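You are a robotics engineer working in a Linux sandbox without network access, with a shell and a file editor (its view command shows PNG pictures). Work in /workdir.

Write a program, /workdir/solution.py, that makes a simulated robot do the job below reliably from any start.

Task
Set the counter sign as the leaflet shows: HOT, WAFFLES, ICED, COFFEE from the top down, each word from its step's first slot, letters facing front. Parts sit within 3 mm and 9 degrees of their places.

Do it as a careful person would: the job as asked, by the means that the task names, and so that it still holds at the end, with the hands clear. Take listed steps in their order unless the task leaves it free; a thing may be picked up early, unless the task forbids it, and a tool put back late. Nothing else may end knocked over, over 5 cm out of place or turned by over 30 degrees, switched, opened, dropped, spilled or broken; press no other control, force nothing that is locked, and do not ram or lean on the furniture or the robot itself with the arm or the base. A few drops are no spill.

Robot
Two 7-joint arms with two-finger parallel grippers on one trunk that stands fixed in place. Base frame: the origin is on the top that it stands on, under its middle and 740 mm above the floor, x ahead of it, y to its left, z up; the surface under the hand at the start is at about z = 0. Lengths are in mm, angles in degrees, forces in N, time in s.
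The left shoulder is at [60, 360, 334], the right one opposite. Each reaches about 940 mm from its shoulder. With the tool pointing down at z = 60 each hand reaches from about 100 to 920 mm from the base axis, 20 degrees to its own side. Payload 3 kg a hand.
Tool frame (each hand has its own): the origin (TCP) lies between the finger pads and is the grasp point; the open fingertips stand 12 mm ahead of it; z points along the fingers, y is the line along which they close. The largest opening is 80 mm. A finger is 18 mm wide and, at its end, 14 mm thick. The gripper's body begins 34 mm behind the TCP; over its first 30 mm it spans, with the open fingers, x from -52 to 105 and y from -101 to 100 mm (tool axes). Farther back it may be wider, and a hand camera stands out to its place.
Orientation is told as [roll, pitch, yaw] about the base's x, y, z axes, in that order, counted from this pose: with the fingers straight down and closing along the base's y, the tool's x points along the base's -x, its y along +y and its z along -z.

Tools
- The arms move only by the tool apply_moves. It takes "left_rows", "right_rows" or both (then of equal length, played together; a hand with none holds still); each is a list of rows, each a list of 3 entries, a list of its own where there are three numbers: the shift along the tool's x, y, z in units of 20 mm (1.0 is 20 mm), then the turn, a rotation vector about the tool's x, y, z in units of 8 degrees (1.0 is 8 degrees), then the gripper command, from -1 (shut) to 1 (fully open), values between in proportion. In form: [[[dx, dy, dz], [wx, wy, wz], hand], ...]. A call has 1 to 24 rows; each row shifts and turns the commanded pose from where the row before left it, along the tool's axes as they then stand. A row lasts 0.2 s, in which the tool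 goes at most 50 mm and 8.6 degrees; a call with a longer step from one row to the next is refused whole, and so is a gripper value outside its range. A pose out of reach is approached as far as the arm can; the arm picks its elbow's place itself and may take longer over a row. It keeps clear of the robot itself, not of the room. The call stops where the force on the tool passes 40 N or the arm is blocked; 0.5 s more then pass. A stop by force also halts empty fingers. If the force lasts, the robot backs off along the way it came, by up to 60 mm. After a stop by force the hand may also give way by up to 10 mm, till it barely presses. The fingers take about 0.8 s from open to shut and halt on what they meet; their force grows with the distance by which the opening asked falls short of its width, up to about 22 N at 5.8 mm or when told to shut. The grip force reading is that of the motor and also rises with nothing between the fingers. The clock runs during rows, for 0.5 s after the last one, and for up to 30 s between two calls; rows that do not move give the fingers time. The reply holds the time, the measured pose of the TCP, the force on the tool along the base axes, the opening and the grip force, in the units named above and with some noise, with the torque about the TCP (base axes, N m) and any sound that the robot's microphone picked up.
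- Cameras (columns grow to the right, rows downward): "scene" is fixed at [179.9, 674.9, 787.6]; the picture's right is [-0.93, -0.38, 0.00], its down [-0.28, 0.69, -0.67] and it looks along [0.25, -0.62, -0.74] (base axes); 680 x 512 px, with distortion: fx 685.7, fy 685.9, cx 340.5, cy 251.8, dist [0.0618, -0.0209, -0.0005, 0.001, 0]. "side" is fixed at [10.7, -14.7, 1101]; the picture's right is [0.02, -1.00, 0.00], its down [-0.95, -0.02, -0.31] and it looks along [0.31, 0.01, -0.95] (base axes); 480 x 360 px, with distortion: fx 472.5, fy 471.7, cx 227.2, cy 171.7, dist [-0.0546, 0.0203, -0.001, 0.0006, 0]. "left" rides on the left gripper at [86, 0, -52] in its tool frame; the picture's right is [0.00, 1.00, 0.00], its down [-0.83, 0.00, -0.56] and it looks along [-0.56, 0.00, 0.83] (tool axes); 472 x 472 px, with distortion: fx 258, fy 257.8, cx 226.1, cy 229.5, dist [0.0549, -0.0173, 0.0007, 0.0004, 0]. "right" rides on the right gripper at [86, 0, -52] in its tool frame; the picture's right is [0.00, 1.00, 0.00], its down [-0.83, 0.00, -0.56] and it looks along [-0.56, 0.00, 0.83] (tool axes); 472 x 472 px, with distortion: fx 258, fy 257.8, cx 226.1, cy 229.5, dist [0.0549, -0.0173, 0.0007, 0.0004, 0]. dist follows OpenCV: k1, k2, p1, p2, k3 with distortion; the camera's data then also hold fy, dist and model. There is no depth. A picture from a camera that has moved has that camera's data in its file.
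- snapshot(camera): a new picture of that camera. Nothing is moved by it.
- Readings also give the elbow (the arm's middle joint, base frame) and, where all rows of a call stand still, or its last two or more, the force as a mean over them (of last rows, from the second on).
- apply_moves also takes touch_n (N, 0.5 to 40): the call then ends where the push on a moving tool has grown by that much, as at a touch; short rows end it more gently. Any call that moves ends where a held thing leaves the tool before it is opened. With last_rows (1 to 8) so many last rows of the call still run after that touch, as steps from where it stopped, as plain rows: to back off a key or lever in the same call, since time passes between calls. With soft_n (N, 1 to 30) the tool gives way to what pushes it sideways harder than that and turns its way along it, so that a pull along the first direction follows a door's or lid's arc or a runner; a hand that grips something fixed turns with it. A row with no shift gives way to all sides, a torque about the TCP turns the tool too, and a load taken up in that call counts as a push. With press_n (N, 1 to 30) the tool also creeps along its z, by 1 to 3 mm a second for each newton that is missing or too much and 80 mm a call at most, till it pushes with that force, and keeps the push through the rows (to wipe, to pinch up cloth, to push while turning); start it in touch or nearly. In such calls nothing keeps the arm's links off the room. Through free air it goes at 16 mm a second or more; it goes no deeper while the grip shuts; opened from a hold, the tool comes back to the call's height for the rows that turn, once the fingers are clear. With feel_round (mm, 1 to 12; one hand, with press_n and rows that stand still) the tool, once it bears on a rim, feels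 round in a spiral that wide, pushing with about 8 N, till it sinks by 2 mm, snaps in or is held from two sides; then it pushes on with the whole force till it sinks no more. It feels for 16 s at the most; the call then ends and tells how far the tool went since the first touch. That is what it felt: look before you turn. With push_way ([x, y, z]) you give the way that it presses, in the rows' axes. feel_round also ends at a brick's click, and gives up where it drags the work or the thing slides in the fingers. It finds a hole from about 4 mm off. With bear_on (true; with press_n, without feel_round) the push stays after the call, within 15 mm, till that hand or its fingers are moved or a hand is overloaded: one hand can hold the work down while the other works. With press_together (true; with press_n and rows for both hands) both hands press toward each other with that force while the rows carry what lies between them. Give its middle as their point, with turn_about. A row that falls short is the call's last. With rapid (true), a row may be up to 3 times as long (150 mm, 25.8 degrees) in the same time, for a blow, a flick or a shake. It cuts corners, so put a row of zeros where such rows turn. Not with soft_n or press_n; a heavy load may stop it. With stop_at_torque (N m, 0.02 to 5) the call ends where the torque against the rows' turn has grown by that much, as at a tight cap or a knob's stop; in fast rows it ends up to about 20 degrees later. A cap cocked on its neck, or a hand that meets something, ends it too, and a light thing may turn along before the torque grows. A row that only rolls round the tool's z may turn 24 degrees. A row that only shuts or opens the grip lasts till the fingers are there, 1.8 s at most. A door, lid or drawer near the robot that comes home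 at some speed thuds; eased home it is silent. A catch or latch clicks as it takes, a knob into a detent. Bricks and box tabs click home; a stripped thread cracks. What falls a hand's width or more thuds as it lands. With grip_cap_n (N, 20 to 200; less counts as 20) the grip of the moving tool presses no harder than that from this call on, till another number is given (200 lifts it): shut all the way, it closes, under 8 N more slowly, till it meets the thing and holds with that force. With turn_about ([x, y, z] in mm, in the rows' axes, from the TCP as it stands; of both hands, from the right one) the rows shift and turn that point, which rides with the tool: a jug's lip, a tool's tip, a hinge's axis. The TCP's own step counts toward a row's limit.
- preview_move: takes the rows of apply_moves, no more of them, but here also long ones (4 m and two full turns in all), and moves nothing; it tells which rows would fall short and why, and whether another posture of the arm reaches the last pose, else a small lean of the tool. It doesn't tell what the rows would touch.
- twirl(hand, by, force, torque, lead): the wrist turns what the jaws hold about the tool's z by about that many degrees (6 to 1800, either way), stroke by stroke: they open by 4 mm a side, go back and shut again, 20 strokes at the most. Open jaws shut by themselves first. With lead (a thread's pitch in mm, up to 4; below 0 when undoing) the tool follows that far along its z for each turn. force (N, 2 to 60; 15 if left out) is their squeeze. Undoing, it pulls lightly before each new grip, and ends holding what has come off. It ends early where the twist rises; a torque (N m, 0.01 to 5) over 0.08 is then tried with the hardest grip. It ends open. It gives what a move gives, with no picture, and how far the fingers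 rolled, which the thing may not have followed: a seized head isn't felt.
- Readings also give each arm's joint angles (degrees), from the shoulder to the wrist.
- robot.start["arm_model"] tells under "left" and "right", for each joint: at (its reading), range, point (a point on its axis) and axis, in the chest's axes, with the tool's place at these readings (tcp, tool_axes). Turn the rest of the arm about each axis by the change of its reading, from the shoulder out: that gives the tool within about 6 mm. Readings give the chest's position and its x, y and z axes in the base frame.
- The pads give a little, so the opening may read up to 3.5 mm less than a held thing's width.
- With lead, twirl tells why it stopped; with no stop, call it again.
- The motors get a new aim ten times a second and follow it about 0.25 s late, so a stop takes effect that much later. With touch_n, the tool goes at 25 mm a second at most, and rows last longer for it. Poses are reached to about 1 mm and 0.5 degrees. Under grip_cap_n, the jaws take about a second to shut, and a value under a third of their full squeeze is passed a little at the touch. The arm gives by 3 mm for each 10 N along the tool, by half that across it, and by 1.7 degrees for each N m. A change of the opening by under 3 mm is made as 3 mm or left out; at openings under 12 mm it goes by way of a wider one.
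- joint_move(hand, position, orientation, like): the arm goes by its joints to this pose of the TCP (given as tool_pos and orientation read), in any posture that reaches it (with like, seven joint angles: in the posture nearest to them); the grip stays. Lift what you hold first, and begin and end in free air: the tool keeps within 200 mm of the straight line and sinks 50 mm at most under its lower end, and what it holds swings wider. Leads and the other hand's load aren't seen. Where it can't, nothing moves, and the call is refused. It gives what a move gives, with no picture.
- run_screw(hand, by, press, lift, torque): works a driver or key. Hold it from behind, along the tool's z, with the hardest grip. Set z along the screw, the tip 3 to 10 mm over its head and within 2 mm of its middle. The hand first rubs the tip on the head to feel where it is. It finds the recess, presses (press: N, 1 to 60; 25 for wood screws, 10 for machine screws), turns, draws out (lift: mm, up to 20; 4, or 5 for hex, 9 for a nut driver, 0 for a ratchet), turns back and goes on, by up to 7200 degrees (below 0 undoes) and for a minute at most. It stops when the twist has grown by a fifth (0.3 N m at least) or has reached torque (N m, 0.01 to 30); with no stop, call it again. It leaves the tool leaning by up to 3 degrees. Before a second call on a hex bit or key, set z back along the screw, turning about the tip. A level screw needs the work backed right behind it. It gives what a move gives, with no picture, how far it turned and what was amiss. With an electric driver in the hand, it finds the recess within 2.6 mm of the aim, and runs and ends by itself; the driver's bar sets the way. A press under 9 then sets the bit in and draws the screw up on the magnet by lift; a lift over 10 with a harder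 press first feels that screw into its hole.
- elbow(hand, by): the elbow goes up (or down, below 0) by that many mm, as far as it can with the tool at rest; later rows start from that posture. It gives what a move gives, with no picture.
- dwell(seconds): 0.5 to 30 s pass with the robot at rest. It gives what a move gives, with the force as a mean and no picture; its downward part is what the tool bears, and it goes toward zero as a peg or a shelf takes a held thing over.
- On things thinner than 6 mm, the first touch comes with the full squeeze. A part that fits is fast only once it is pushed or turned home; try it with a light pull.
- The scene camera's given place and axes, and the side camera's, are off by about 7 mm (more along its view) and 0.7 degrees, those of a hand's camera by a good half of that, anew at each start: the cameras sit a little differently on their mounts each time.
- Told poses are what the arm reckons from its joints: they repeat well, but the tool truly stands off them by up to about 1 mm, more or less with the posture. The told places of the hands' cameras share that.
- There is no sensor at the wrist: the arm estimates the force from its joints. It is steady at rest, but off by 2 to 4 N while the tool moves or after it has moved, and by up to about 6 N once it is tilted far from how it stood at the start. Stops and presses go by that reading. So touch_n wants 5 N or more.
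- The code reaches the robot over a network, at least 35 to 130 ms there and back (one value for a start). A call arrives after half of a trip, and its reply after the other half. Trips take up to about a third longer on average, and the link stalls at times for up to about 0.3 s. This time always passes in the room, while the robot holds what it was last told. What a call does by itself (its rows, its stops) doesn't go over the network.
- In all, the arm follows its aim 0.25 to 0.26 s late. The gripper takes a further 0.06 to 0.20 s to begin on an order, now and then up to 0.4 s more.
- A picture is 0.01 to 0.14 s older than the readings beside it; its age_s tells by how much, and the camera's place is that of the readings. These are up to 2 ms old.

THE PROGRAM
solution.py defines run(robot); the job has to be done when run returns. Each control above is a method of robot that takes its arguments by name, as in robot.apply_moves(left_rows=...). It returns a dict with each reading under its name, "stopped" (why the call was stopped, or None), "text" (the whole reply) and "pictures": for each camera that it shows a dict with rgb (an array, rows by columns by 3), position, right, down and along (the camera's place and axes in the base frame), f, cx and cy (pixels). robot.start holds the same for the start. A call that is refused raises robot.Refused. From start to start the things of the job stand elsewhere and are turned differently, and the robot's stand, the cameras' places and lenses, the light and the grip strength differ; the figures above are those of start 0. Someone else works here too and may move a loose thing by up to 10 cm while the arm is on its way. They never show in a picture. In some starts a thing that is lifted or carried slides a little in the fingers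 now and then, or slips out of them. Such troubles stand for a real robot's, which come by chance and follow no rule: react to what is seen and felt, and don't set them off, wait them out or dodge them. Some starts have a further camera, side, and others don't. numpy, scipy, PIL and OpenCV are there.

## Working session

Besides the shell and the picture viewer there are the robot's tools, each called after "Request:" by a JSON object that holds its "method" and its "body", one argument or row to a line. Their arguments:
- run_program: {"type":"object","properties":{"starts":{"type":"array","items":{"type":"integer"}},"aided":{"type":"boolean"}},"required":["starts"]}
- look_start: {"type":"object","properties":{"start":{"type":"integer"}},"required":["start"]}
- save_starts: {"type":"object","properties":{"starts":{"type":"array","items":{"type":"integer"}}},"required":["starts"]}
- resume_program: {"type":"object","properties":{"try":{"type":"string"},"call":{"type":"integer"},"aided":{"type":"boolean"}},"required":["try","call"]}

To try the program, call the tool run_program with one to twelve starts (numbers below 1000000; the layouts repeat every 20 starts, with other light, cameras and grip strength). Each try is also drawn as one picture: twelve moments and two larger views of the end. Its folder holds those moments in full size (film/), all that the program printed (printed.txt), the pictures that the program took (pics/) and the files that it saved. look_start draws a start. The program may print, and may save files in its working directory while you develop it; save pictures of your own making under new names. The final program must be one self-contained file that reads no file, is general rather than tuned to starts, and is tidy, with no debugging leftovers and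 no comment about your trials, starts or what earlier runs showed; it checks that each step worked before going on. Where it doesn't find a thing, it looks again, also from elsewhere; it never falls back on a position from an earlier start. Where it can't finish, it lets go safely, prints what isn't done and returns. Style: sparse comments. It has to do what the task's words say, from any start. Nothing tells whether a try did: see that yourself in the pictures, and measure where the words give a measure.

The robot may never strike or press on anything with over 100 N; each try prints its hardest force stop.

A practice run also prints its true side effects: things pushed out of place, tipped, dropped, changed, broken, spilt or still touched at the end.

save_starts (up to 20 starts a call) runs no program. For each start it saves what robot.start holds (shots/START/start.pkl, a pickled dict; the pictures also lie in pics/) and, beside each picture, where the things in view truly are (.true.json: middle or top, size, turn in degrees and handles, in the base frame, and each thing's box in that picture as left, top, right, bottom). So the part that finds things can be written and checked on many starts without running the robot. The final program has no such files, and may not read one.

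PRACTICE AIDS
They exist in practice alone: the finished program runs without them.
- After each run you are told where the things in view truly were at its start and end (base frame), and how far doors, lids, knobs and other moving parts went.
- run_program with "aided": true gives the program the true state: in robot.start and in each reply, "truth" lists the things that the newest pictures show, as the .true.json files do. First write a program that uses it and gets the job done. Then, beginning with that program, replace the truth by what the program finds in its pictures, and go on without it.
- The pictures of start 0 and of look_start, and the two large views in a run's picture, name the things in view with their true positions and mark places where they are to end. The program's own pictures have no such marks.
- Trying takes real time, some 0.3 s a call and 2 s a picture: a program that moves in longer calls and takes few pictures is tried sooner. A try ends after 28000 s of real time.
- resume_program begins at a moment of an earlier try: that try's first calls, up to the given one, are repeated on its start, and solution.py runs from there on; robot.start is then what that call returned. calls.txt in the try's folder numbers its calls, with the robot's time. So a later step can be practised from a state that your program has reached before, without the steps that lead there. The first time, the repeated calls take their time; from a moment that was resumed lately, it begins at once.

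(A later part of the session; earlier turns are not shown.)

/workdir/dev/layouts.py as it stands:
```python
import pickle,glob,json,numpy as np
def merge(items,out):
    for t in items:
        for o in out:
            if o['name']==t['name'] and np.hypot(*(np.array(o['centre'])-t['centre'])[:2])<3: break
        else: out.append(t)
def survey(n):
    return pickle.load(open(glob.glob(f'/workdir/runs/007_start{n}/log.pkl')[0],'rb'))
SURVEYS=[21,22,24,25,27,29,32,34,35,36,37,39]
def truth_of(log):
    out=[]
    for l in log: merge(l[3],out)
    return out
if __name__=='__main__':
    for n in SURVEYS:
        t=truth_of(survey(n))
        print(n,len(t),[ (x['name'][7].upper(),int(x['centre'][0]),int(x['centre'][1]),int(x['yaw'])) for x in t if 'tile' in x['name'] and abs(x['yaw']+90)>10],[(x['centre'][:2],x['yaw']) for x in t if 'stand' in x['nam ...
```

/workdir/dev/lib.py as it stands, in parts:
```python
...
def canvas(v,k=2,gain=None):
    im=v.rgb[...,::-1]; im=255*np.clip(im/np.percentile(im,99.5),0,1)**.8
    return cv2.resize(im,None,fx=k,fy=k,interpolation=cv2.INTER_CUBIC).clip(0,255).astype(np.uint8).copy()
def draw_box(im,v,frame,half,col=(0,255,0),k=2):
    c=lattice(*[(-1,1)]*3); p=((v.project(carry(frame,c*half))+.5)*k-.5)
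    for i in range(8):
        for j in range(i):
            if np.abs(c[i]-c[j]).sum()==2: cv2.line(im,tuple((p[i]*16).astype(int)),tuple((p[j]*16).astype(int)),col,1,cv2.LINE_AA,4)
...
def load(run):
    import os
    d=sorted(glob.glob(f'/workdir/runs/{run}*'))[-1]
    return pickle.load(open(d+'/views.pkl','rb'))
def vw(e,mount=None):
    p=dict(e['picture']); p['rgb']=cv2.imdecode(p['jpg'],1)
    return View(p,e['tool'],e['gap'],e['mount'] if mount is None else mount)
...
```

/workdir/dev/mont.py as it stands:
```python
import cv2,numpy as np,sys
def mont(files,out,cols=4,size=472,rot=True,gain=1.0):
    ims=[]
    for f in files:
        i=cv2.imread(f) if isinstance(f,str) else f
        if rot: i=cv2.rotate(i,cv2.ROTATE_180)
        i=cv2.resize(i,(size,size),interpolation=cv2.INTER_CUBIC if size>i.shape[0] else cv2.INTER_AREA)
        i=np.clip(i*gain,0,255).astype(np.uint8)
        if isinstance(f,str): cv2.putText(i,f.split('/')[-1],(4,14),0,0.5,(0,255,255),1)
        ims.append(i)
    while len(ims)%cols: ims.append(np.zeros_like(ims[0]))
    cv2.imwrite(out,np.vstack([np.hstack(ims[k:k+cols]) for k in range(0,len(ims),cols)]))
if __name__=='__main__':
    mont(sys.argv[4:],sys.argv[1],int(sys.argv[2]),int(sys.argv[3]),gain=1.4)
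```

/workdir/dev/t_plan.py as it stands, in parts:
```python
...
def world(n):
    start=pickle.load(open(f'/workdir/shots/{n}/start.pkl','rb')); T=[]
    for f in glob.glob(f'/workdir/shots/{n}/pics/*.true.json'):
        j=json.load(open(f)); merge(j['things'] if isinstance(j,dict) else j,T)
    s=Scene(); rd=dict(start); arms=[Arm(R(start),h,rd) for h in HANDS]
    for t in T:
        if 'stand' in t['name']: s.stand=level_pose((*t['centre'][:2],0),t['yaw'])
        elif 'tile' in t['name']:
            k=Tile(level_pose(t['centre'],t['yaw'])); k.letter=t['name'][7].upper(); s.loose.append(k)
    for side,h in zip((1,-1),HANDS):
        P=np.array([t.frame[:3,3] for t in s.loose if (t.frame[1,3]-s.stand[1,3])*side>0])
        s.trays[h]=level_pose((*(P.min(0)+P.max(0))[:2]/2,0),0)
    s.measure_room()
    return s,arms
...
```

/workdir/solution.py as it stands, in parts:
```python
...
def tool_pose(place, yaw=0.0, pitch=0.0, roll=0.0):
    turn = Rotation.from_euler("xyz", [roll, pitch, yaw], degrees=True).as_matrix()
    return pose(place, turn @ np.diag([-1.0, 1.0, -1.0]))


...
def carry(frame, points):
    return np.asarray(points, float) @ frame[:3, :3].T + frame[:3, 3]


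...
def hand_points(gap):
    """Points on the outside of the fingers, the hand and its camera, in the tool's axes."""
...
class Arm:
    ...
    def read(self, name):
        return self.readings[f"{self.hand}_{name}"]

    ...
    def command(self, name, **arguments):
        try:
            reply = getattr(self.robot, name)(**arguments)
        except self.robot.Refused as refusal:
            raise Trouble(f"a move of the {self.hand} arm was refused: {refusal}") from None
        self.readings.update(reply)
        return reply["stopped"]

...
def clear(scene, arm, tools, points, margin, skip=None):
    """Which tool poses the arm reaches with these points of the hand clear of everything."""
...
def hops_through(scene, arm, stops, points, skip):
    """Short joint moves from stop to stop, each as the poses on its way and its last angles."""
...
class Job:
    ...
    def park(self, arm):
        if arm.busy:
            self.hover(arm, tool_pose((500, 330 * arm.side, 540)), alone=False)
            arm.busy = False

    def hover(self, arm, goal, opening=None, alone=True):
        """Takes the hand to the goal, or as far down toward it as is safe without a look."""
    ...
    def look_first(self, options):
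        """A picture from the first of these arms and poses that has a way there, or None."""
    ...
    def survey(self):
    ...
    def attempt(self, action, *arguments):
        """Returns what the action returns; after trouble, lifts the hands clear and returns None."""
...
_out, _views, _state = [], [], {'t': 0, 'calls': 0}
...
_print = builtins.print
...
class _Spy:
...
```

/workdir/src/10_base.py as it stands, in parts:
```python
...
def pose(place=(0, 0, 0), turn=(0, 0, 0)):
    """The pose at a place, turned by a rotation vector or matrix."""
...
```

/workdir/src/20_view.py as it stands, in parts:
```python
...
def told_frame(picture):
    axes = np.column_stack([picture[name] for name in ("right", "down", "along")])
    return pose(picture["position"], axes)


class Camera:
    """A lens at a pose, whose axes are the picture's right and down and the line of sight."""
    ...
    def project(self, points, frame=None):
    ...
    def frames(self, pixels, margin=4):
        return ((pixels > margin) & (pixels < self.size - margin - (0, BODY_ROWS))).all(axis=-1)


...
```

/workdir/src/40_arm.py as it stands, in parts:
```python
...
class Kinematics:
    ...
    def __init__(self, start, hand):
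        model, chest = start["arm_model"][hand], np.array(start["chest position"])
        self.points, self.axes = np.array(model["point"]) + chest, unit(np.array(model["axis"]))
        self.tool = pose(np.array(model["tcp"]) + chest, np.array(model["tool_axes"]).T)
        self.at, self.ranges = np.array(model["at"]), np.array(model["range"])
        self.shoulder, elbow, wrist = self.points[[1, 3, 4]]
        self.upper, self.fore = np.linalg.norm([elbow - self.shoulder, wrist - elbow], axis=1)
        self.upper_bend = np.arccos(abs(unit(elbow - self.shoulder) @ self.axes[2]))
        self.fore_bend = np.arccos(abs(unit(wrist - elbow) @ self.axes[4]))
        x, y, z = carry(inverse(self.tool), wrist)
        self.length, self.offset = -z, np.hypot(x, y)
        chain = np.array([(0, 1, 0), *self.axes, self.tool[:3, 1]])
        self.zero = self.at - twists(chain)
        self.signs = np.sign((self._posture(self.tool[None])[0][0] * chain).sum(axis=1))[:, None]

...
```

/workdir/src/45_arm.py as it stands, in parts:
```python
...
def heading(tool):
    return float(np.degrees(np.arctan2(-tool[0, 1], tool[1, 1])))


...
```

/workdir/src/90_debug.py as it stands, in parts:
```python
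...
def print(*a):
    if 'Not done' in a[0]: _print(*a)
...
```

```bash
cd /workdir; ls exp; cat > exp/e20.py <<'E'

def run(robot):
    job = _state['job'] = Job(_Spy(robot))
    job.survey()
    L, R = job.arms
    scene = job.scene
    # mast pictures
    for arm in job.arms:
        for x, y, z, pitch, yaw in ((300, 120, 300, 20, 20), (330, -20, 260, 30, 0), (260, 180, 240, 30, 50)):
            job.look_first([(arm, tool_pose((x, y * arm.side, z), yaw * arm.side, pitch))])
    job.park(R)
    rng = np.random.default_rng(1)
    gate = tool_pose((450, 0, 270), -45)
    job.hover(L, gate)
    res = []; texts = Counter()
    n = 0
    while n < 170:
        g = tool_pose((rng.uniform(120, 440), rng.uniform(-450, 60), rng.uniform(165, 260)), rng.uniform(-180, 180), rng.choice([0, 0, 20, -20]))
        pts = hand_points(40)
        if not clear(scene, L, g, pts, 15.0)[0] or carry(g, pts)[:, 2].min() < 145: continue
        hops = hops_through(scene, L, [gate, g], pts, None)
        if not hops: continue
        n += 1
        ok, done = True, []
        for way, angles in hops:
            goal = way[-1]
            turn = Rotation.from_matrix(goal[:3, :3] @ tool_pose((0, 0, 0))[:3, :3])
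            try:
                L.command("joint_move", hand='left', position=goal[:3, 3].tolist(), orientation=turn.as_euler("xyz", degrees=True).tolist(), like=angles.tolist())
                L.aim = goal
                res.append((goal, angles, True, '', np.array(L.read('joint angles')), np.array(R.read('joint angles'))))
            except Trouble as t:
                texts[str(t)[40:200]] += 1
                res.append((goal, angles, False, str(t), np.array(L.read('joint angles')), np.array(R.read('joint angles'))))
                break
        job.attempt(job.hover, L, gate)
    for t, c in texts.most_common(6): _print(c, t)
    pickle.dump(res, open('res.pkl', 'wb'))
    open('out.txt', 'w').write('\n'.join(_out) + '\n')
    pickle.dump(_views, open('views.pkl', 'wb'))
E
cat src/*.py exp/e20.py > solution.py
```

```text
e1.py
e2.py
e3.py
e4.py
e5.py
```

Request:
{"method": "run_program", "body": {
  "starts": [47],
  "aided": true
}}

```text
start 47: the program ran to its end; ended at 1292 s after 606 calls; force stops 0; side effects: none; picture: runs/020_start47/film.png
truly, at the start (base frame, mm): sign stand middle [318.0, -38.0, 64.0], turned -90.0 degrees; letter c tile middle [254.0, 188.0, 26.0], turned -83.0 degrees; letter o tile middle [211.0, -318.0, 26.0], turned -89.0 degrees; letter f tile middle [335.0, 349.0, 26.0], turned -83.0 degrees; letter f tile middle [239.0, 307.0, 26.0], turned -83.0 degrees; letter e tile middle [445.0, 272.0, 26.0], turned -83.0 degrees; letter e tile middle [313.0, -406.0, 26.0], turned -89.0 degrees; letter i tile middle [213.0, -378.0, 26.0], turned -89.0 degrees; letter c tile middle [310.0, -226.0, 26.0], turned -89.0 degrees; letter e tile middle [411.0, -314.0, 26.0], turned -89.0 degrees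; letter d tile middle [453.0, 213.0, 26.0], turned -83.0 degrees; letter w tile middle [372.0, 252.0, 26.0], turned 90.0 degrees; letter a tile middle [210.0, -258.0, 26.0], turned -89.0 degrees; letter f tile middle [410.0, -254.0, 26.0], turned -89.0 degrees; letter f tile middle [412.0, -374.0, 26.0], turned -89.0 degrees; letter l tile middle [357.0, 170.0, 26.0], turned -83.0 degrees
truly, at the end (base frame, mm): sign stand middle [318.0, -38.0, 64.0], turned -90.0 degrees; letter c tile middle [254.0, 188.0, 26.0], turned -83.0 degrees; letter o tile middle [211.0, -318.0, 26.0], turned -89.0 degrees; letter f tile middle [335.0, 349.0, 26.0], turned -83.0 degrees; letter f tile middle [239.0, 307.0, 26.0], turned -83.0 degrees; letter e tile middle [445.0, 272.0, 26.0], turned -83.0 degrees; letter e tile middle [313.0, -406.0, 26.0], turned -89.0 degrees; letter i tile middle [213.0, -378.0, 26.0], turned -89.0 degrees; letter c tile middle [310.0, -226.0, 26.0], turned -89.0 degrees; letter e tile middle [411.0, -314.0, 26.0], turned -89.0 degrees; letter d tile middle [453.0, 213.0, 26.0], turned -83.0 degrees; letter w tile middle [372.0, 252.0, 26.0], turned 90.0 degrees; letter a tile middle [210.0, -258.0, 26.0], turned -89.0 degrees; letter f tile middle [410.0, -254.0, 26.0], turned -89.0 degrees; letter f tile middle [412.0, -374.0, 26.0], turned -89.0 degrees; letter l tile middle [357.0, 170.0, 26.0], turned -83.0 degrees
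1 ound no way there; nothing moved
```

```bash
cd /workdir/dev; python3 - <<'E'
from lib import *
res=pickle.load(open('/workdir/runs/020_start47/res.pkl','rb'))
for g,a,ok,t,ja,jr in res:
    if not ok: print(g[:3,3],heading(g),a,t,jr)
print(len(res), sorted([round(np.hypot(g[0,3]-60,g[1,3]+360)) for g,a,ok,*_ in res if ok])[:20])
L=load('020_start47'); print(len(L))
ims=[]
for i in range(len(L)-6,len(L)):
    v=vw(L[i]); im=canvas(v,2)
    draw_box(im,v,pose((0,0,25)),np.array([45,45,25]))
    draw_box(im,v,pose((0,0,130)),np.array([57,20,10]),(0,0,255))
    draw_box(im,v,pose((0,0,300)),np.array([15,15,160]),(255,0,0))
    ims.append(cv2.rotate(im,cv2.ROTATE_180))
mont(ims,'/workdir/view/a.png',3,600,rot=False)
E
```

```text
[ 230.78 -390.02  187.5 ] -159.1312060176552 [ 77.18  50.46   0.    62.99   0.    66.56 -81.96] a move of the left arm was refused: it found no way there; nothing moved [  3.3 -19.8   0.5 109.    0.1  90.9   3.9]
281 [205, 220, 222, 229, 231, 234, 234, 240, 244, 245, 247, 248, 250, 251, 252, 256, 259, 259, 260, 261]
14
```

View /workdir/view/a.png

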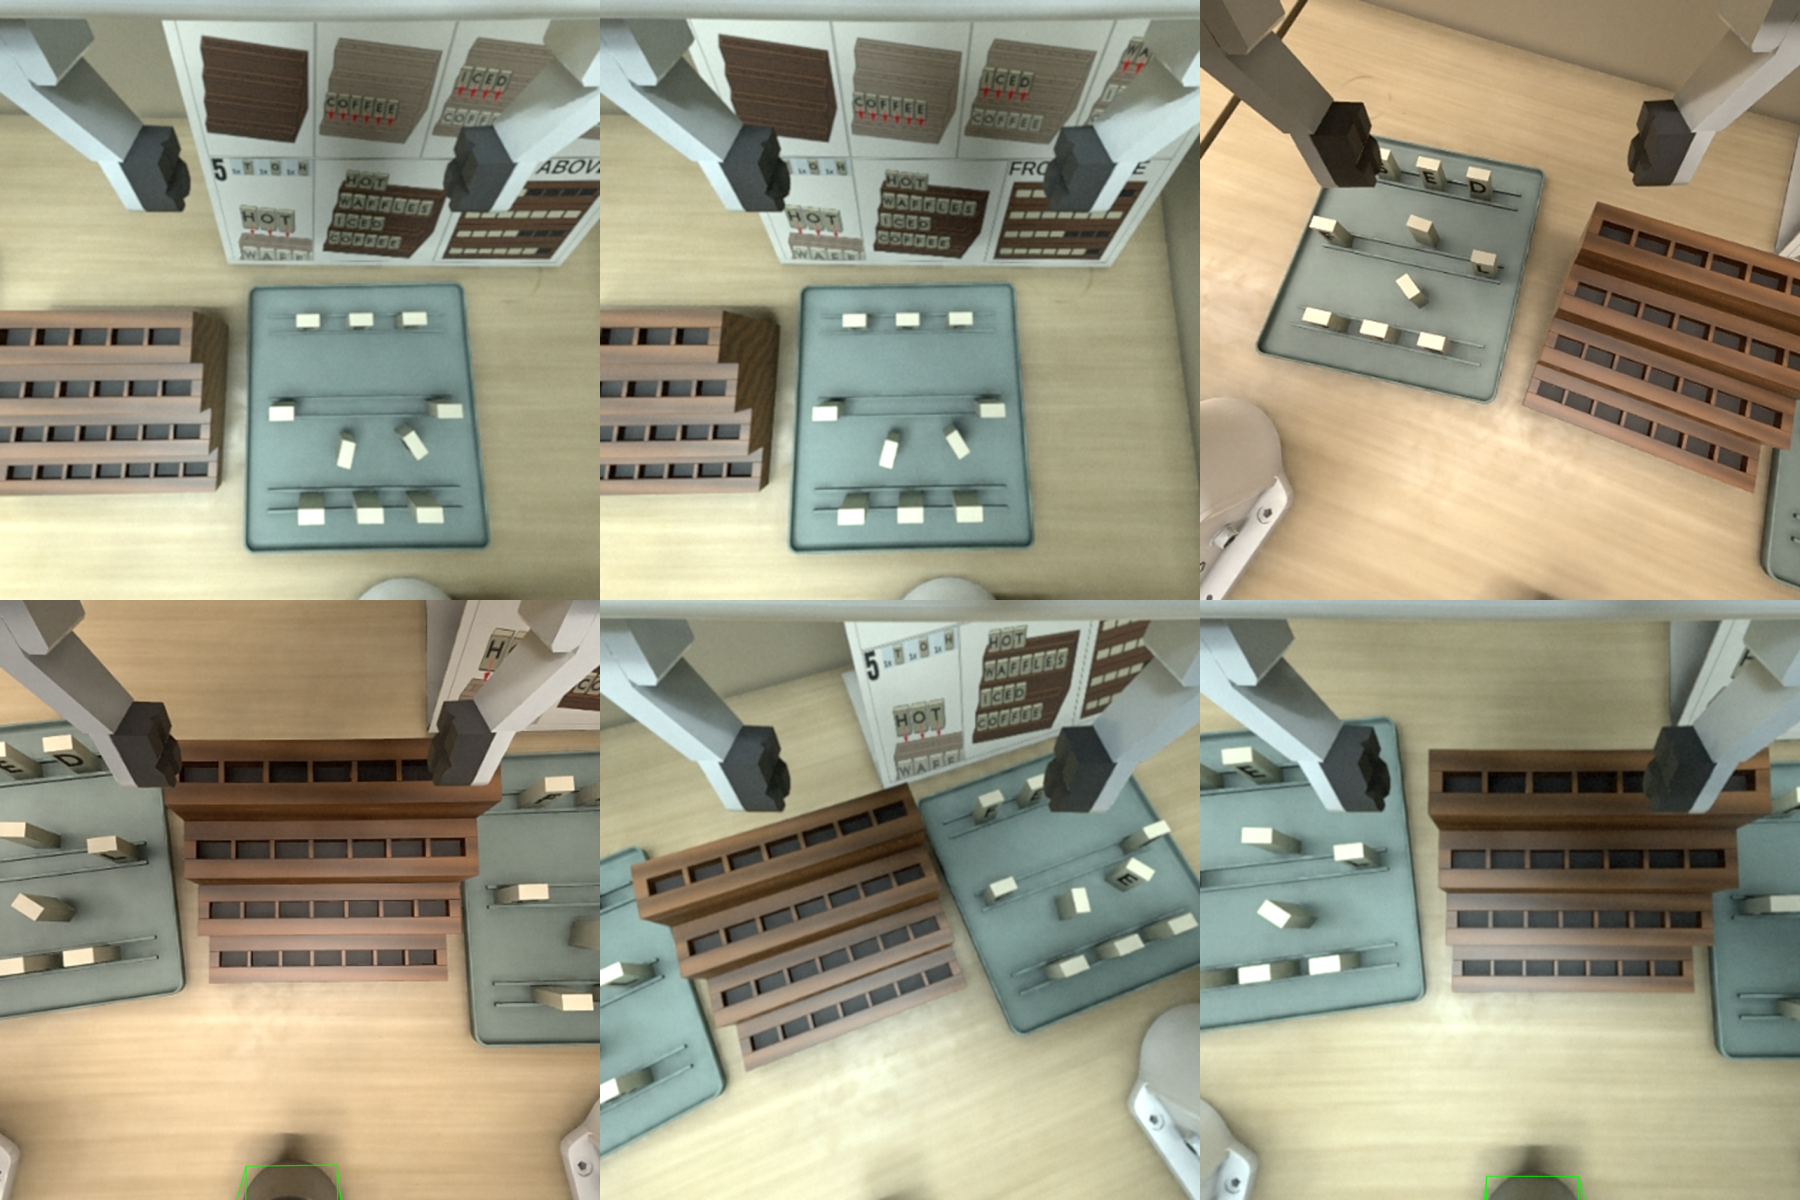

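```bash
cd /workdir/dev; python3 - <<'E'
from lib import *
ims=[]
for n in range(20):
    st=pickle.load(open(f'/workdir/shots/{n}/start.pkl','rb'))
    p=st['pictures']['scene']; c=Camera(p,told_frame(p))
    px=c.project(np.array([0,0,110.]))
    print(n,np.round(p['position']),px.round(), np.round(st['arm_model']['left']['point'][0]), st['chest position'])
    if not c.frames(px,20) or len(ims)>=8: continue
    k=5; im=p['rgb'][...,::-1]; im=(255*np.clip(im/np.percentile(im,99),0,1)**.6).astype(np.uint8)
    im=cv2.resize(im,None,fx=k,fy=k,interpolation=cv2.INTER_CUBIC)
    draw_box(im,c,pose((0,0,25)),np.array([45,45,25]),k=k)
    draw_box(im,c,pose((0,0,110)),np.array([60,22,10]),(0,0,255),k=k)
    draw_box(im,c,pose((0,0,300)),np.array([15,15,180]),(255,0,0),k=k)
    s=int(p['f']/np.linalg.norm(p['position'])*170*k); x,y=(px*k).astype(int)
    im=cv2.copyMakeBorder(im,s,s,s,s,0)[y:y+2*s,x:x+2*s]
    im=cv2.resize(im,(450,450)); cv2.putText(im,str(n),(5,25),0,1,(0,0,255),2); ims.append(im)
mont(ims,'/workdir/view/a.png',4,450,rot=False)
E
```

```text
0 [180. 675. 788.] [676. 282.] [ 60. 360.   0.] [-0.0, -0.0, 334.0]
1 [-26. 825. 671.] [570. 272.] [ 60. 360.   0.] [0.1, -0.1, 334.1]
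2 [567. 645. 798.] [505. 199.] [ 60. 360.   0.] [-0.1, 0.1, 334.1]
3 [287. 635. 842.] [568. 269.] [ 60. 360.   0.] [-0.1, -0.1, 333.8]
4 [212. 827. 689.] [543. 218.] [ 60. 360.   0.] [0.2, 0.0, 334.1]
5 [  30. 1763. 1319.] [433. 270.] [ 60. 360.   0.] [0.2, 0.2, 334.0]
6 [-93.   1. 886.] [341. 353.] [ 60. 360.   0.] [-0.1, -0.1, 333.8]
7 [-96.  -9. 884.] [332. 346.] [ 60. 360.   0.] [0.0, 0.0, 333.9]
8 [ 50. 753. 708.] [654. 310.] [ 60. 360.   0.] [-0.0, 0.1, 334.0]
9 [-90. -10. 885.] [330. 393.] [ 60. 360.   0.] [0.2, 0.1, 334.0]
10 [ 389.  853. 1100.] [534. 226.] [ 60. 360.   0.] [0.2, -0.2, 333.9]
11 [-94. -10. 886.] [331. 355.] [ 60. 360.   0.] [0.0, -0.0, 333.8]
12 [243. 658. 916.] [520. 246.] [ 60. 360.   0.] [-0.1, -0.0, 334.1]
13 [-90.  -2. 889.] [338. 375.] [ 60. 360.   0.] [-0.0, 0.1, 333.9]
14 [165. 694. 728.] [577. 312.] [ 60. 360.   0.] [-0.0, -0.0, 334.0]
15 [-91.  -2. 888.] [338. 380.] [ 60. 360.   0.] [-0.2, 0.1, 334.0]
16 [196. 589. 897.] [582. 264.] [ 60. 360.   0.] [0.2, 0.0, 334.0]
17 [465. 753. 648.] [603. 234.] [ 60. 360.   0.] [-0.1, -0.1, 333.9]
18 [ 550. 1036.  840.] [492. 225.] [ 60. 360.   0.] [-0.0, -0.0, 333.9]
19 [137. 704. 871.] [585. 225.] [ 60. 360.   0.] [0.1, 0.0, 334.2]
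```

View /workdir/view/a.png

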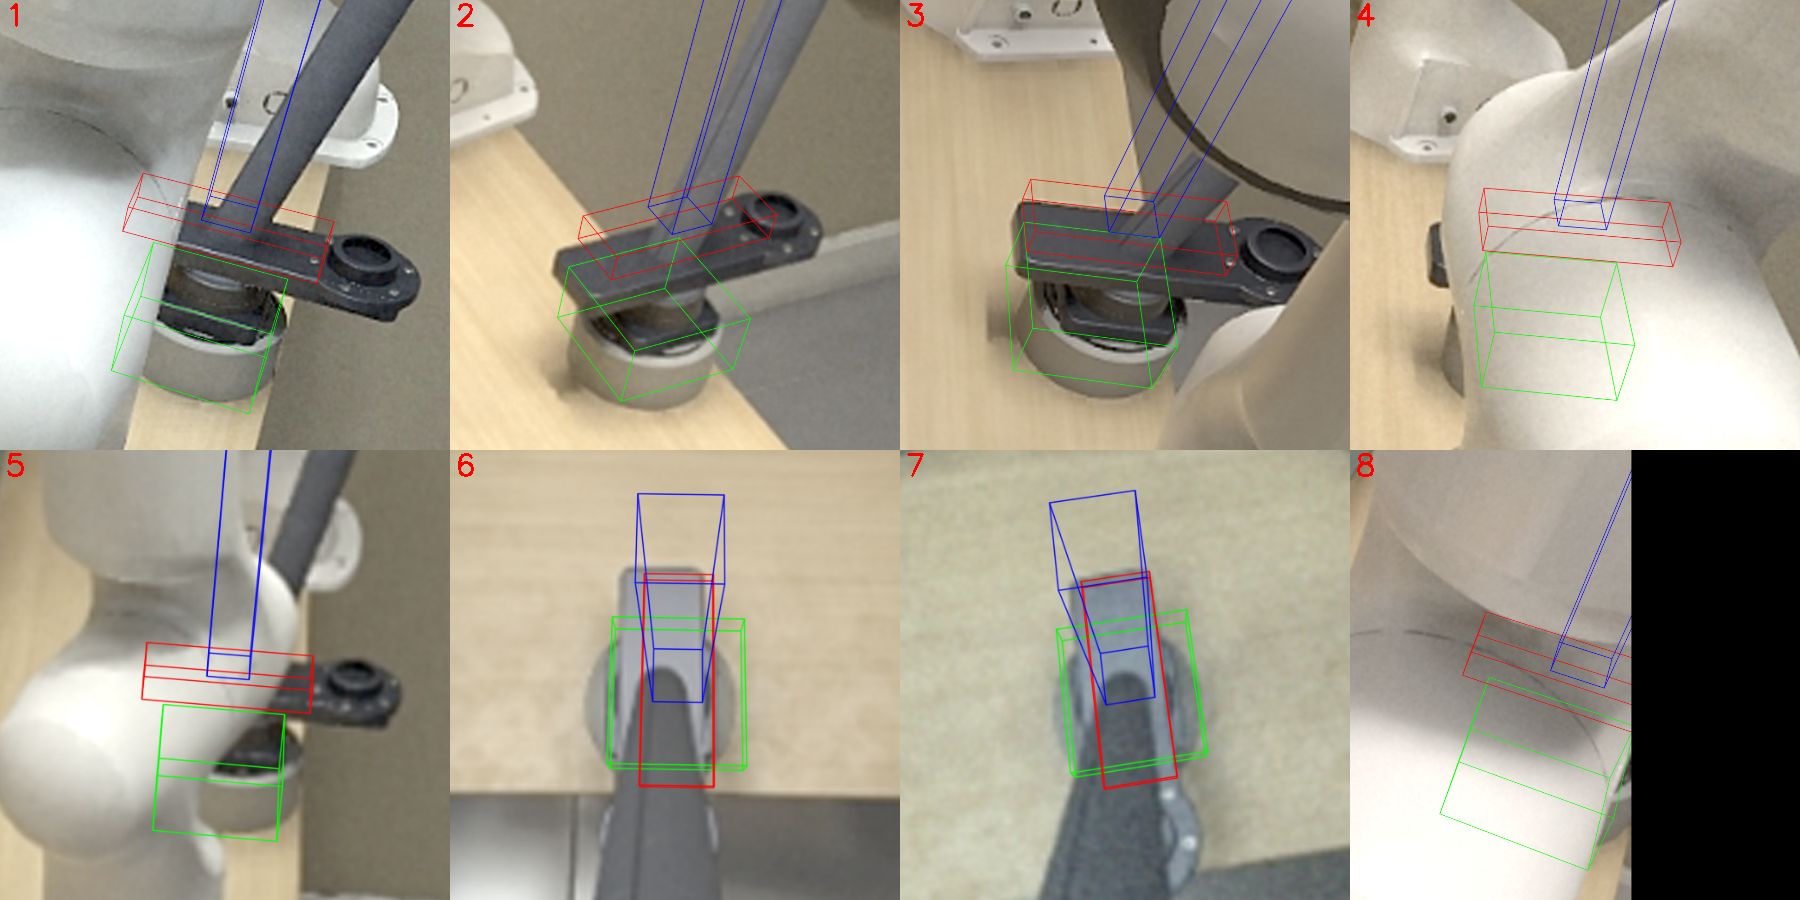

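```bash
cd /workdir; awk '($1>186 && $1<232) || ($1>280 && $1<300) || ($1>372 && $1<424)' runs/019_start56/out.txt | grep -v "ELBOW\|view" | sed 's/np.float64//g' | cut -c1-130
```

```text
 187.0     mv rows r [233.  -4.  76.] [0.3  0.25 0.02] gap 13.7
 188.6     mv rows r [233.  -4.  63.] [0.4  0.25 0.52] gap 13.7
 188.6   down [ 0.25  0.4  -1.02] [-0.8, 1.3, -0.1] None
 189.8     mv rows r [233.  -4.  63.] [0.3  0.18 0.39] gap 17.6
 190.8     mv rows r [233.  -4.  88.] [0.22 0.14 0.49] gap 17.6
 190.8   seat F [0.74 0.53 1.05] 10 1.00 doubt 0 of 0
 190.8 MOVE F [290.23 334.66  26.  ] -91 ('right', (0.0), (0.0), (1.0), 0, 0.0, 0.0) (0, 3)
 193.3     mv rows r [233.  -4. 156.] [-0.33 -0.5   0.49] gap 17.6
 195.1     mv joint r [282. 186. 176.] [-0.44  0.46 -0.33] gap 17.6
 196.9     mv joint r [290. 335. 156.] [-0.23 -0.06 -0.6 ] gap 17.6
 198.2     mv rows r [290. 335. 152.] [-0.13 -0.16  0.4 ] gap 27.7
 198.2   refit [-0.38  0.34  0.02  0.    0.    0.8 ] 8 0.80
 202.2     mv rows r [290. 335.  73.] [ 0.45 -0.3   0.18] gap 27.7
 202.2   refit [ 0.09  0.31  0.1   0.    0.   -0.7 ] 14 1.00
 203.1     mv rows r [290. 335.  70.] [ 0.66  0.19 -0.13] gap 27.7
 204.4     mv rows r [290. 335.  51.] [-0.14 -0.51  0.37] gap 27.7
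 205.6     mv rows r [290. 335.  51.] [-0.11 -0.38  0.38] gap 13.7
 205.6   gap 13.7 [ 0.52 -0.13  0.47]
 205.6 TROUBLE the right arm has no way to [233. -36. 113.]
 208.2     mv rows r [290. 335. 191.] [ 0.52 -0.29 -0.08] gap 13.7
 208.2   ROWS instead
 213.4     mv rows r [240. 341. 191.] [ 0.62 -0.5   0.23] gap 13.7
 213.4   in hand [-0.06  0.28 -0.34] [ 0.31  0.14 -0.41] 13 1.00 13.7
 219.5     mv rows r [240. 341.  60.] [-0.07 -0.2   0.8 ] gap 13.7
 221.1     mv rows r [240. 341.  51.] [ 0.23 -0.4   1.2 ] gap 13.7
 221.1   put [ 0.23 -0.4   0.2 ] [-1.9, 0.7, 2.9] None
 222.1     mv rows r [240. 341.  51.] [ 0.47 -0.3  -0.5 ] gap 23.8
 223.2     mv rows r [241. 341.  91.] [ 0.65 -0.13 -0.18] gap 23.8
 223.2 MOVE F [ 417.86 -373.36   26.  ] -90 ('right', (0.0), (0.0), (1.0), 90, 0, 0) [ 377. -373.   26.]
 226.3     mv rows r [241. 341. 212.] [ 0.89 -0.49  0.55] gap 23.8
 228.5     mv joint r [464. 116. 245.] [ 0.43 -0.45 -0.32] gap 23.8
 230.8     mv joint r [ 516. -159.  246.] [0.02 0.74 0.55] gap 23.8
 284.6     mv rows r [233. -35.  85.] [-0.13  0.37  0.03] gap 13.7
 284.6   in hand [-0.34  0.05  0.29] [0.19 0.01 0.06] 10 1.00 13.7
 284.6   stand [-0.04  0.01  0.19  0.03] 89 0.97 [0.05 0.04 0.05]
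 285.9     mv rows r [233. -36.  76.] [0.12 0.84 0.23] gap 13.7
 287.4     mv rows r [233. -36.  64.] [0.02 0.24 0.43] gap 13.7
 287.4   down [ 0.24  0.02 -0.93] [0.6, 1.7, 0.0] None
 288.7     mv rows r [233. -36.  64.] [0.01 0.18 0.22] gap 17.6
 289.7     mv rows r [233. -36.  89.] [-0.29  0.34 -0.33] gap 17.6
 289.7   seat F [0.24 0.68 0.83] 10 1.00 doubt 0 of 0
 289.7 MOVE E [388.44 242.86  26.  ] -91 ('left', (0.0), (0.0), (1.0), 0, 0.0, 0.0) (0, 4)
 289.7 TROUBLE the right arm has no way to [ 500. -330.  540.]
 292.8     mv rows r [233. -36. 156.] [-0.12  0.15  0.45] gap 17.6
 292.8 MOVE E [388.44 242.86  26.  ] -91 ('left', (0.0), (0.0), (1.0), 180, 0.0, 0.0) (0, 4)
 296.4     mv joint r [382. -63. 267.] [ 0.77 -0.46  0.24] gap 17.6
 298.8     mv joint r [ 487. -176.  401.] [-0.27 -0.45 -0.5 ] gap 17.6
 372.1     mv joint l [227. -65. 160.] [-0.87  0.07 -0.07] gap 17.6
 374.4     mv joint l [215. -34. 162.] [ 0.   -0.67  0.  ] gap 17.6
 375.8     mv rows l [215. -34. 162.] [ 0.   -0.67 -0.1 ] gap 80.0
 375.8   seat C [ 0.03 -0.25  0.17] 18 1.00 doubt 0 of 40
 375.8   seat O [-0.01  0.02  0.2 ] 19 1.00 doubt 0 of 40
 375.8   seat F [ 0.19 -0.61  1.1 ] 18 1.00 doubt 0 of 40
 375.8   seat F [-0.21 -0.54  1.24] 18 1.00 doubt 0 of 40
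 375.8   seat E [ 0.22 -0.14  1.2 ] 18 1.00 doubt 0 of 40
 375.8   seat E [ 0.09 -0.47  0.77] 19 0.95 doubt 0 of 40
 375.8 MOVE I [ 218.26 -372.8    26.  ] -90 ('left', (0.0), (0.0), (1.0), 270, 0, 0) [ 258. -373.   26.]
 379.7     mv joint l [ 252. -227.  179.] [ 0.19  0.23 -0.52] gap 80.0
 379.7   ROWS instead
 385.5     mv rows l [ 218. -373.  156.] [10.64 22.9   6.6 ] gap 80.0
 385.5 TROUBLE the left arm was stopped: it did not arrive
 385.5 MOVE I [ 218.26 -372.8    26.  ] -90 ('left', (0.0), (0.0), (1.0), 270, -20, 0) [ 258. -373.   26.]
 389.2     mv joint l [ 218. -373.  158.] [-0.36  0.2  -0.49] gap 80.0
 390.5     mv rows l [ 218. -373.  154.] [-0.16 -0.1  -0.19] gap 40.2
 390.5   refit [ 0.23 -0.44  0.18  0.    0.    0.32] 18 1.00
 394.6     mv rows l [ 218. -373.   72.] [-0.99  0.23 -0.04] gap 40.2
 394.6   refit [-0.09  0.03 -0.12  0.    0.   -0.04] 20 1.00
 395.5     mv rows l [ 218. -373.   69.] [-0.    0.3  -0.12] gap 40.2
 396.8     mv rows l [ 218. -373.   50.] [-0.7   0.3  -0.32] gap 40.2
 397.8     mv rows l [ 218. -373.   50.] [-0.53  0.33 -0.24] gap 25.4
 397.8   gap 25.4 [-0.4  -0.7  -0.32]
 399.8     mv rows l [ 218. -373.  190.] [0.51 0.35 0.06] gap 25.4
 401.3     mv joint l [ 258. -373.  190.] [-0.3  -0.4  -0.13] gap 25.4
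 401.3   in hand [-0.14  0.46 -0.13] [ 1.24  0.4  -1.03] 16 1.00 25.4
 407.4     mv rows l [ 257. -374.   58.] [-0.14 -0.24 -0.27] gap 25.4
 409.0     mv rows l [ 257. -374.   49.] [-0.24  0.16  0.83] gap 25.4
 409.0   put [-0.24  0.16 -0.17] [-1.5, 0.8, 4.5] None
 410.0     mv rows l [ 257. -374.   49.] [-0.28  0.12 -0.68] gap 36.3
 411.1     mv rows l [ 257. -374.   89.] [-0.41  0.19 -0.81] gap 36.3
 411.1 MOVE I [ 257.76 -372.84   26.  ] -45 ('left', (0.0), (0.0), (1.0), 0, 0.0, 0.0) (1, 0)
 412.6     mv rows l [ 257. -374.  158.] [-0.21  0.14 -0.32] gap 36.3
 414.3     mv joint l [ 397. -206.  231.] [ 0.04  0.39 -0.06] gap 36.3
 416.0     mv joint l [450.   0. 270.] [-0.3  0.2  0.1] gap 36.3
 417.5     mv joint l [ 404. -209.  235.] [-0.58 -0.   -0.1 ] gap 36.3
 417.5   ROWS instead
 420.8     mv rows l [ 258. -373.  156.] [-0.06 -0.36 -0.2 ] gap 36.3
 422.1     mv rows l [ 258. -373.  152.] [-0.66 -0.26 -0.1 ] gap 28.1
 422.1   refit [-0.99 -0.91  0.13  0.    0.   -0.12] 10 1.00
```

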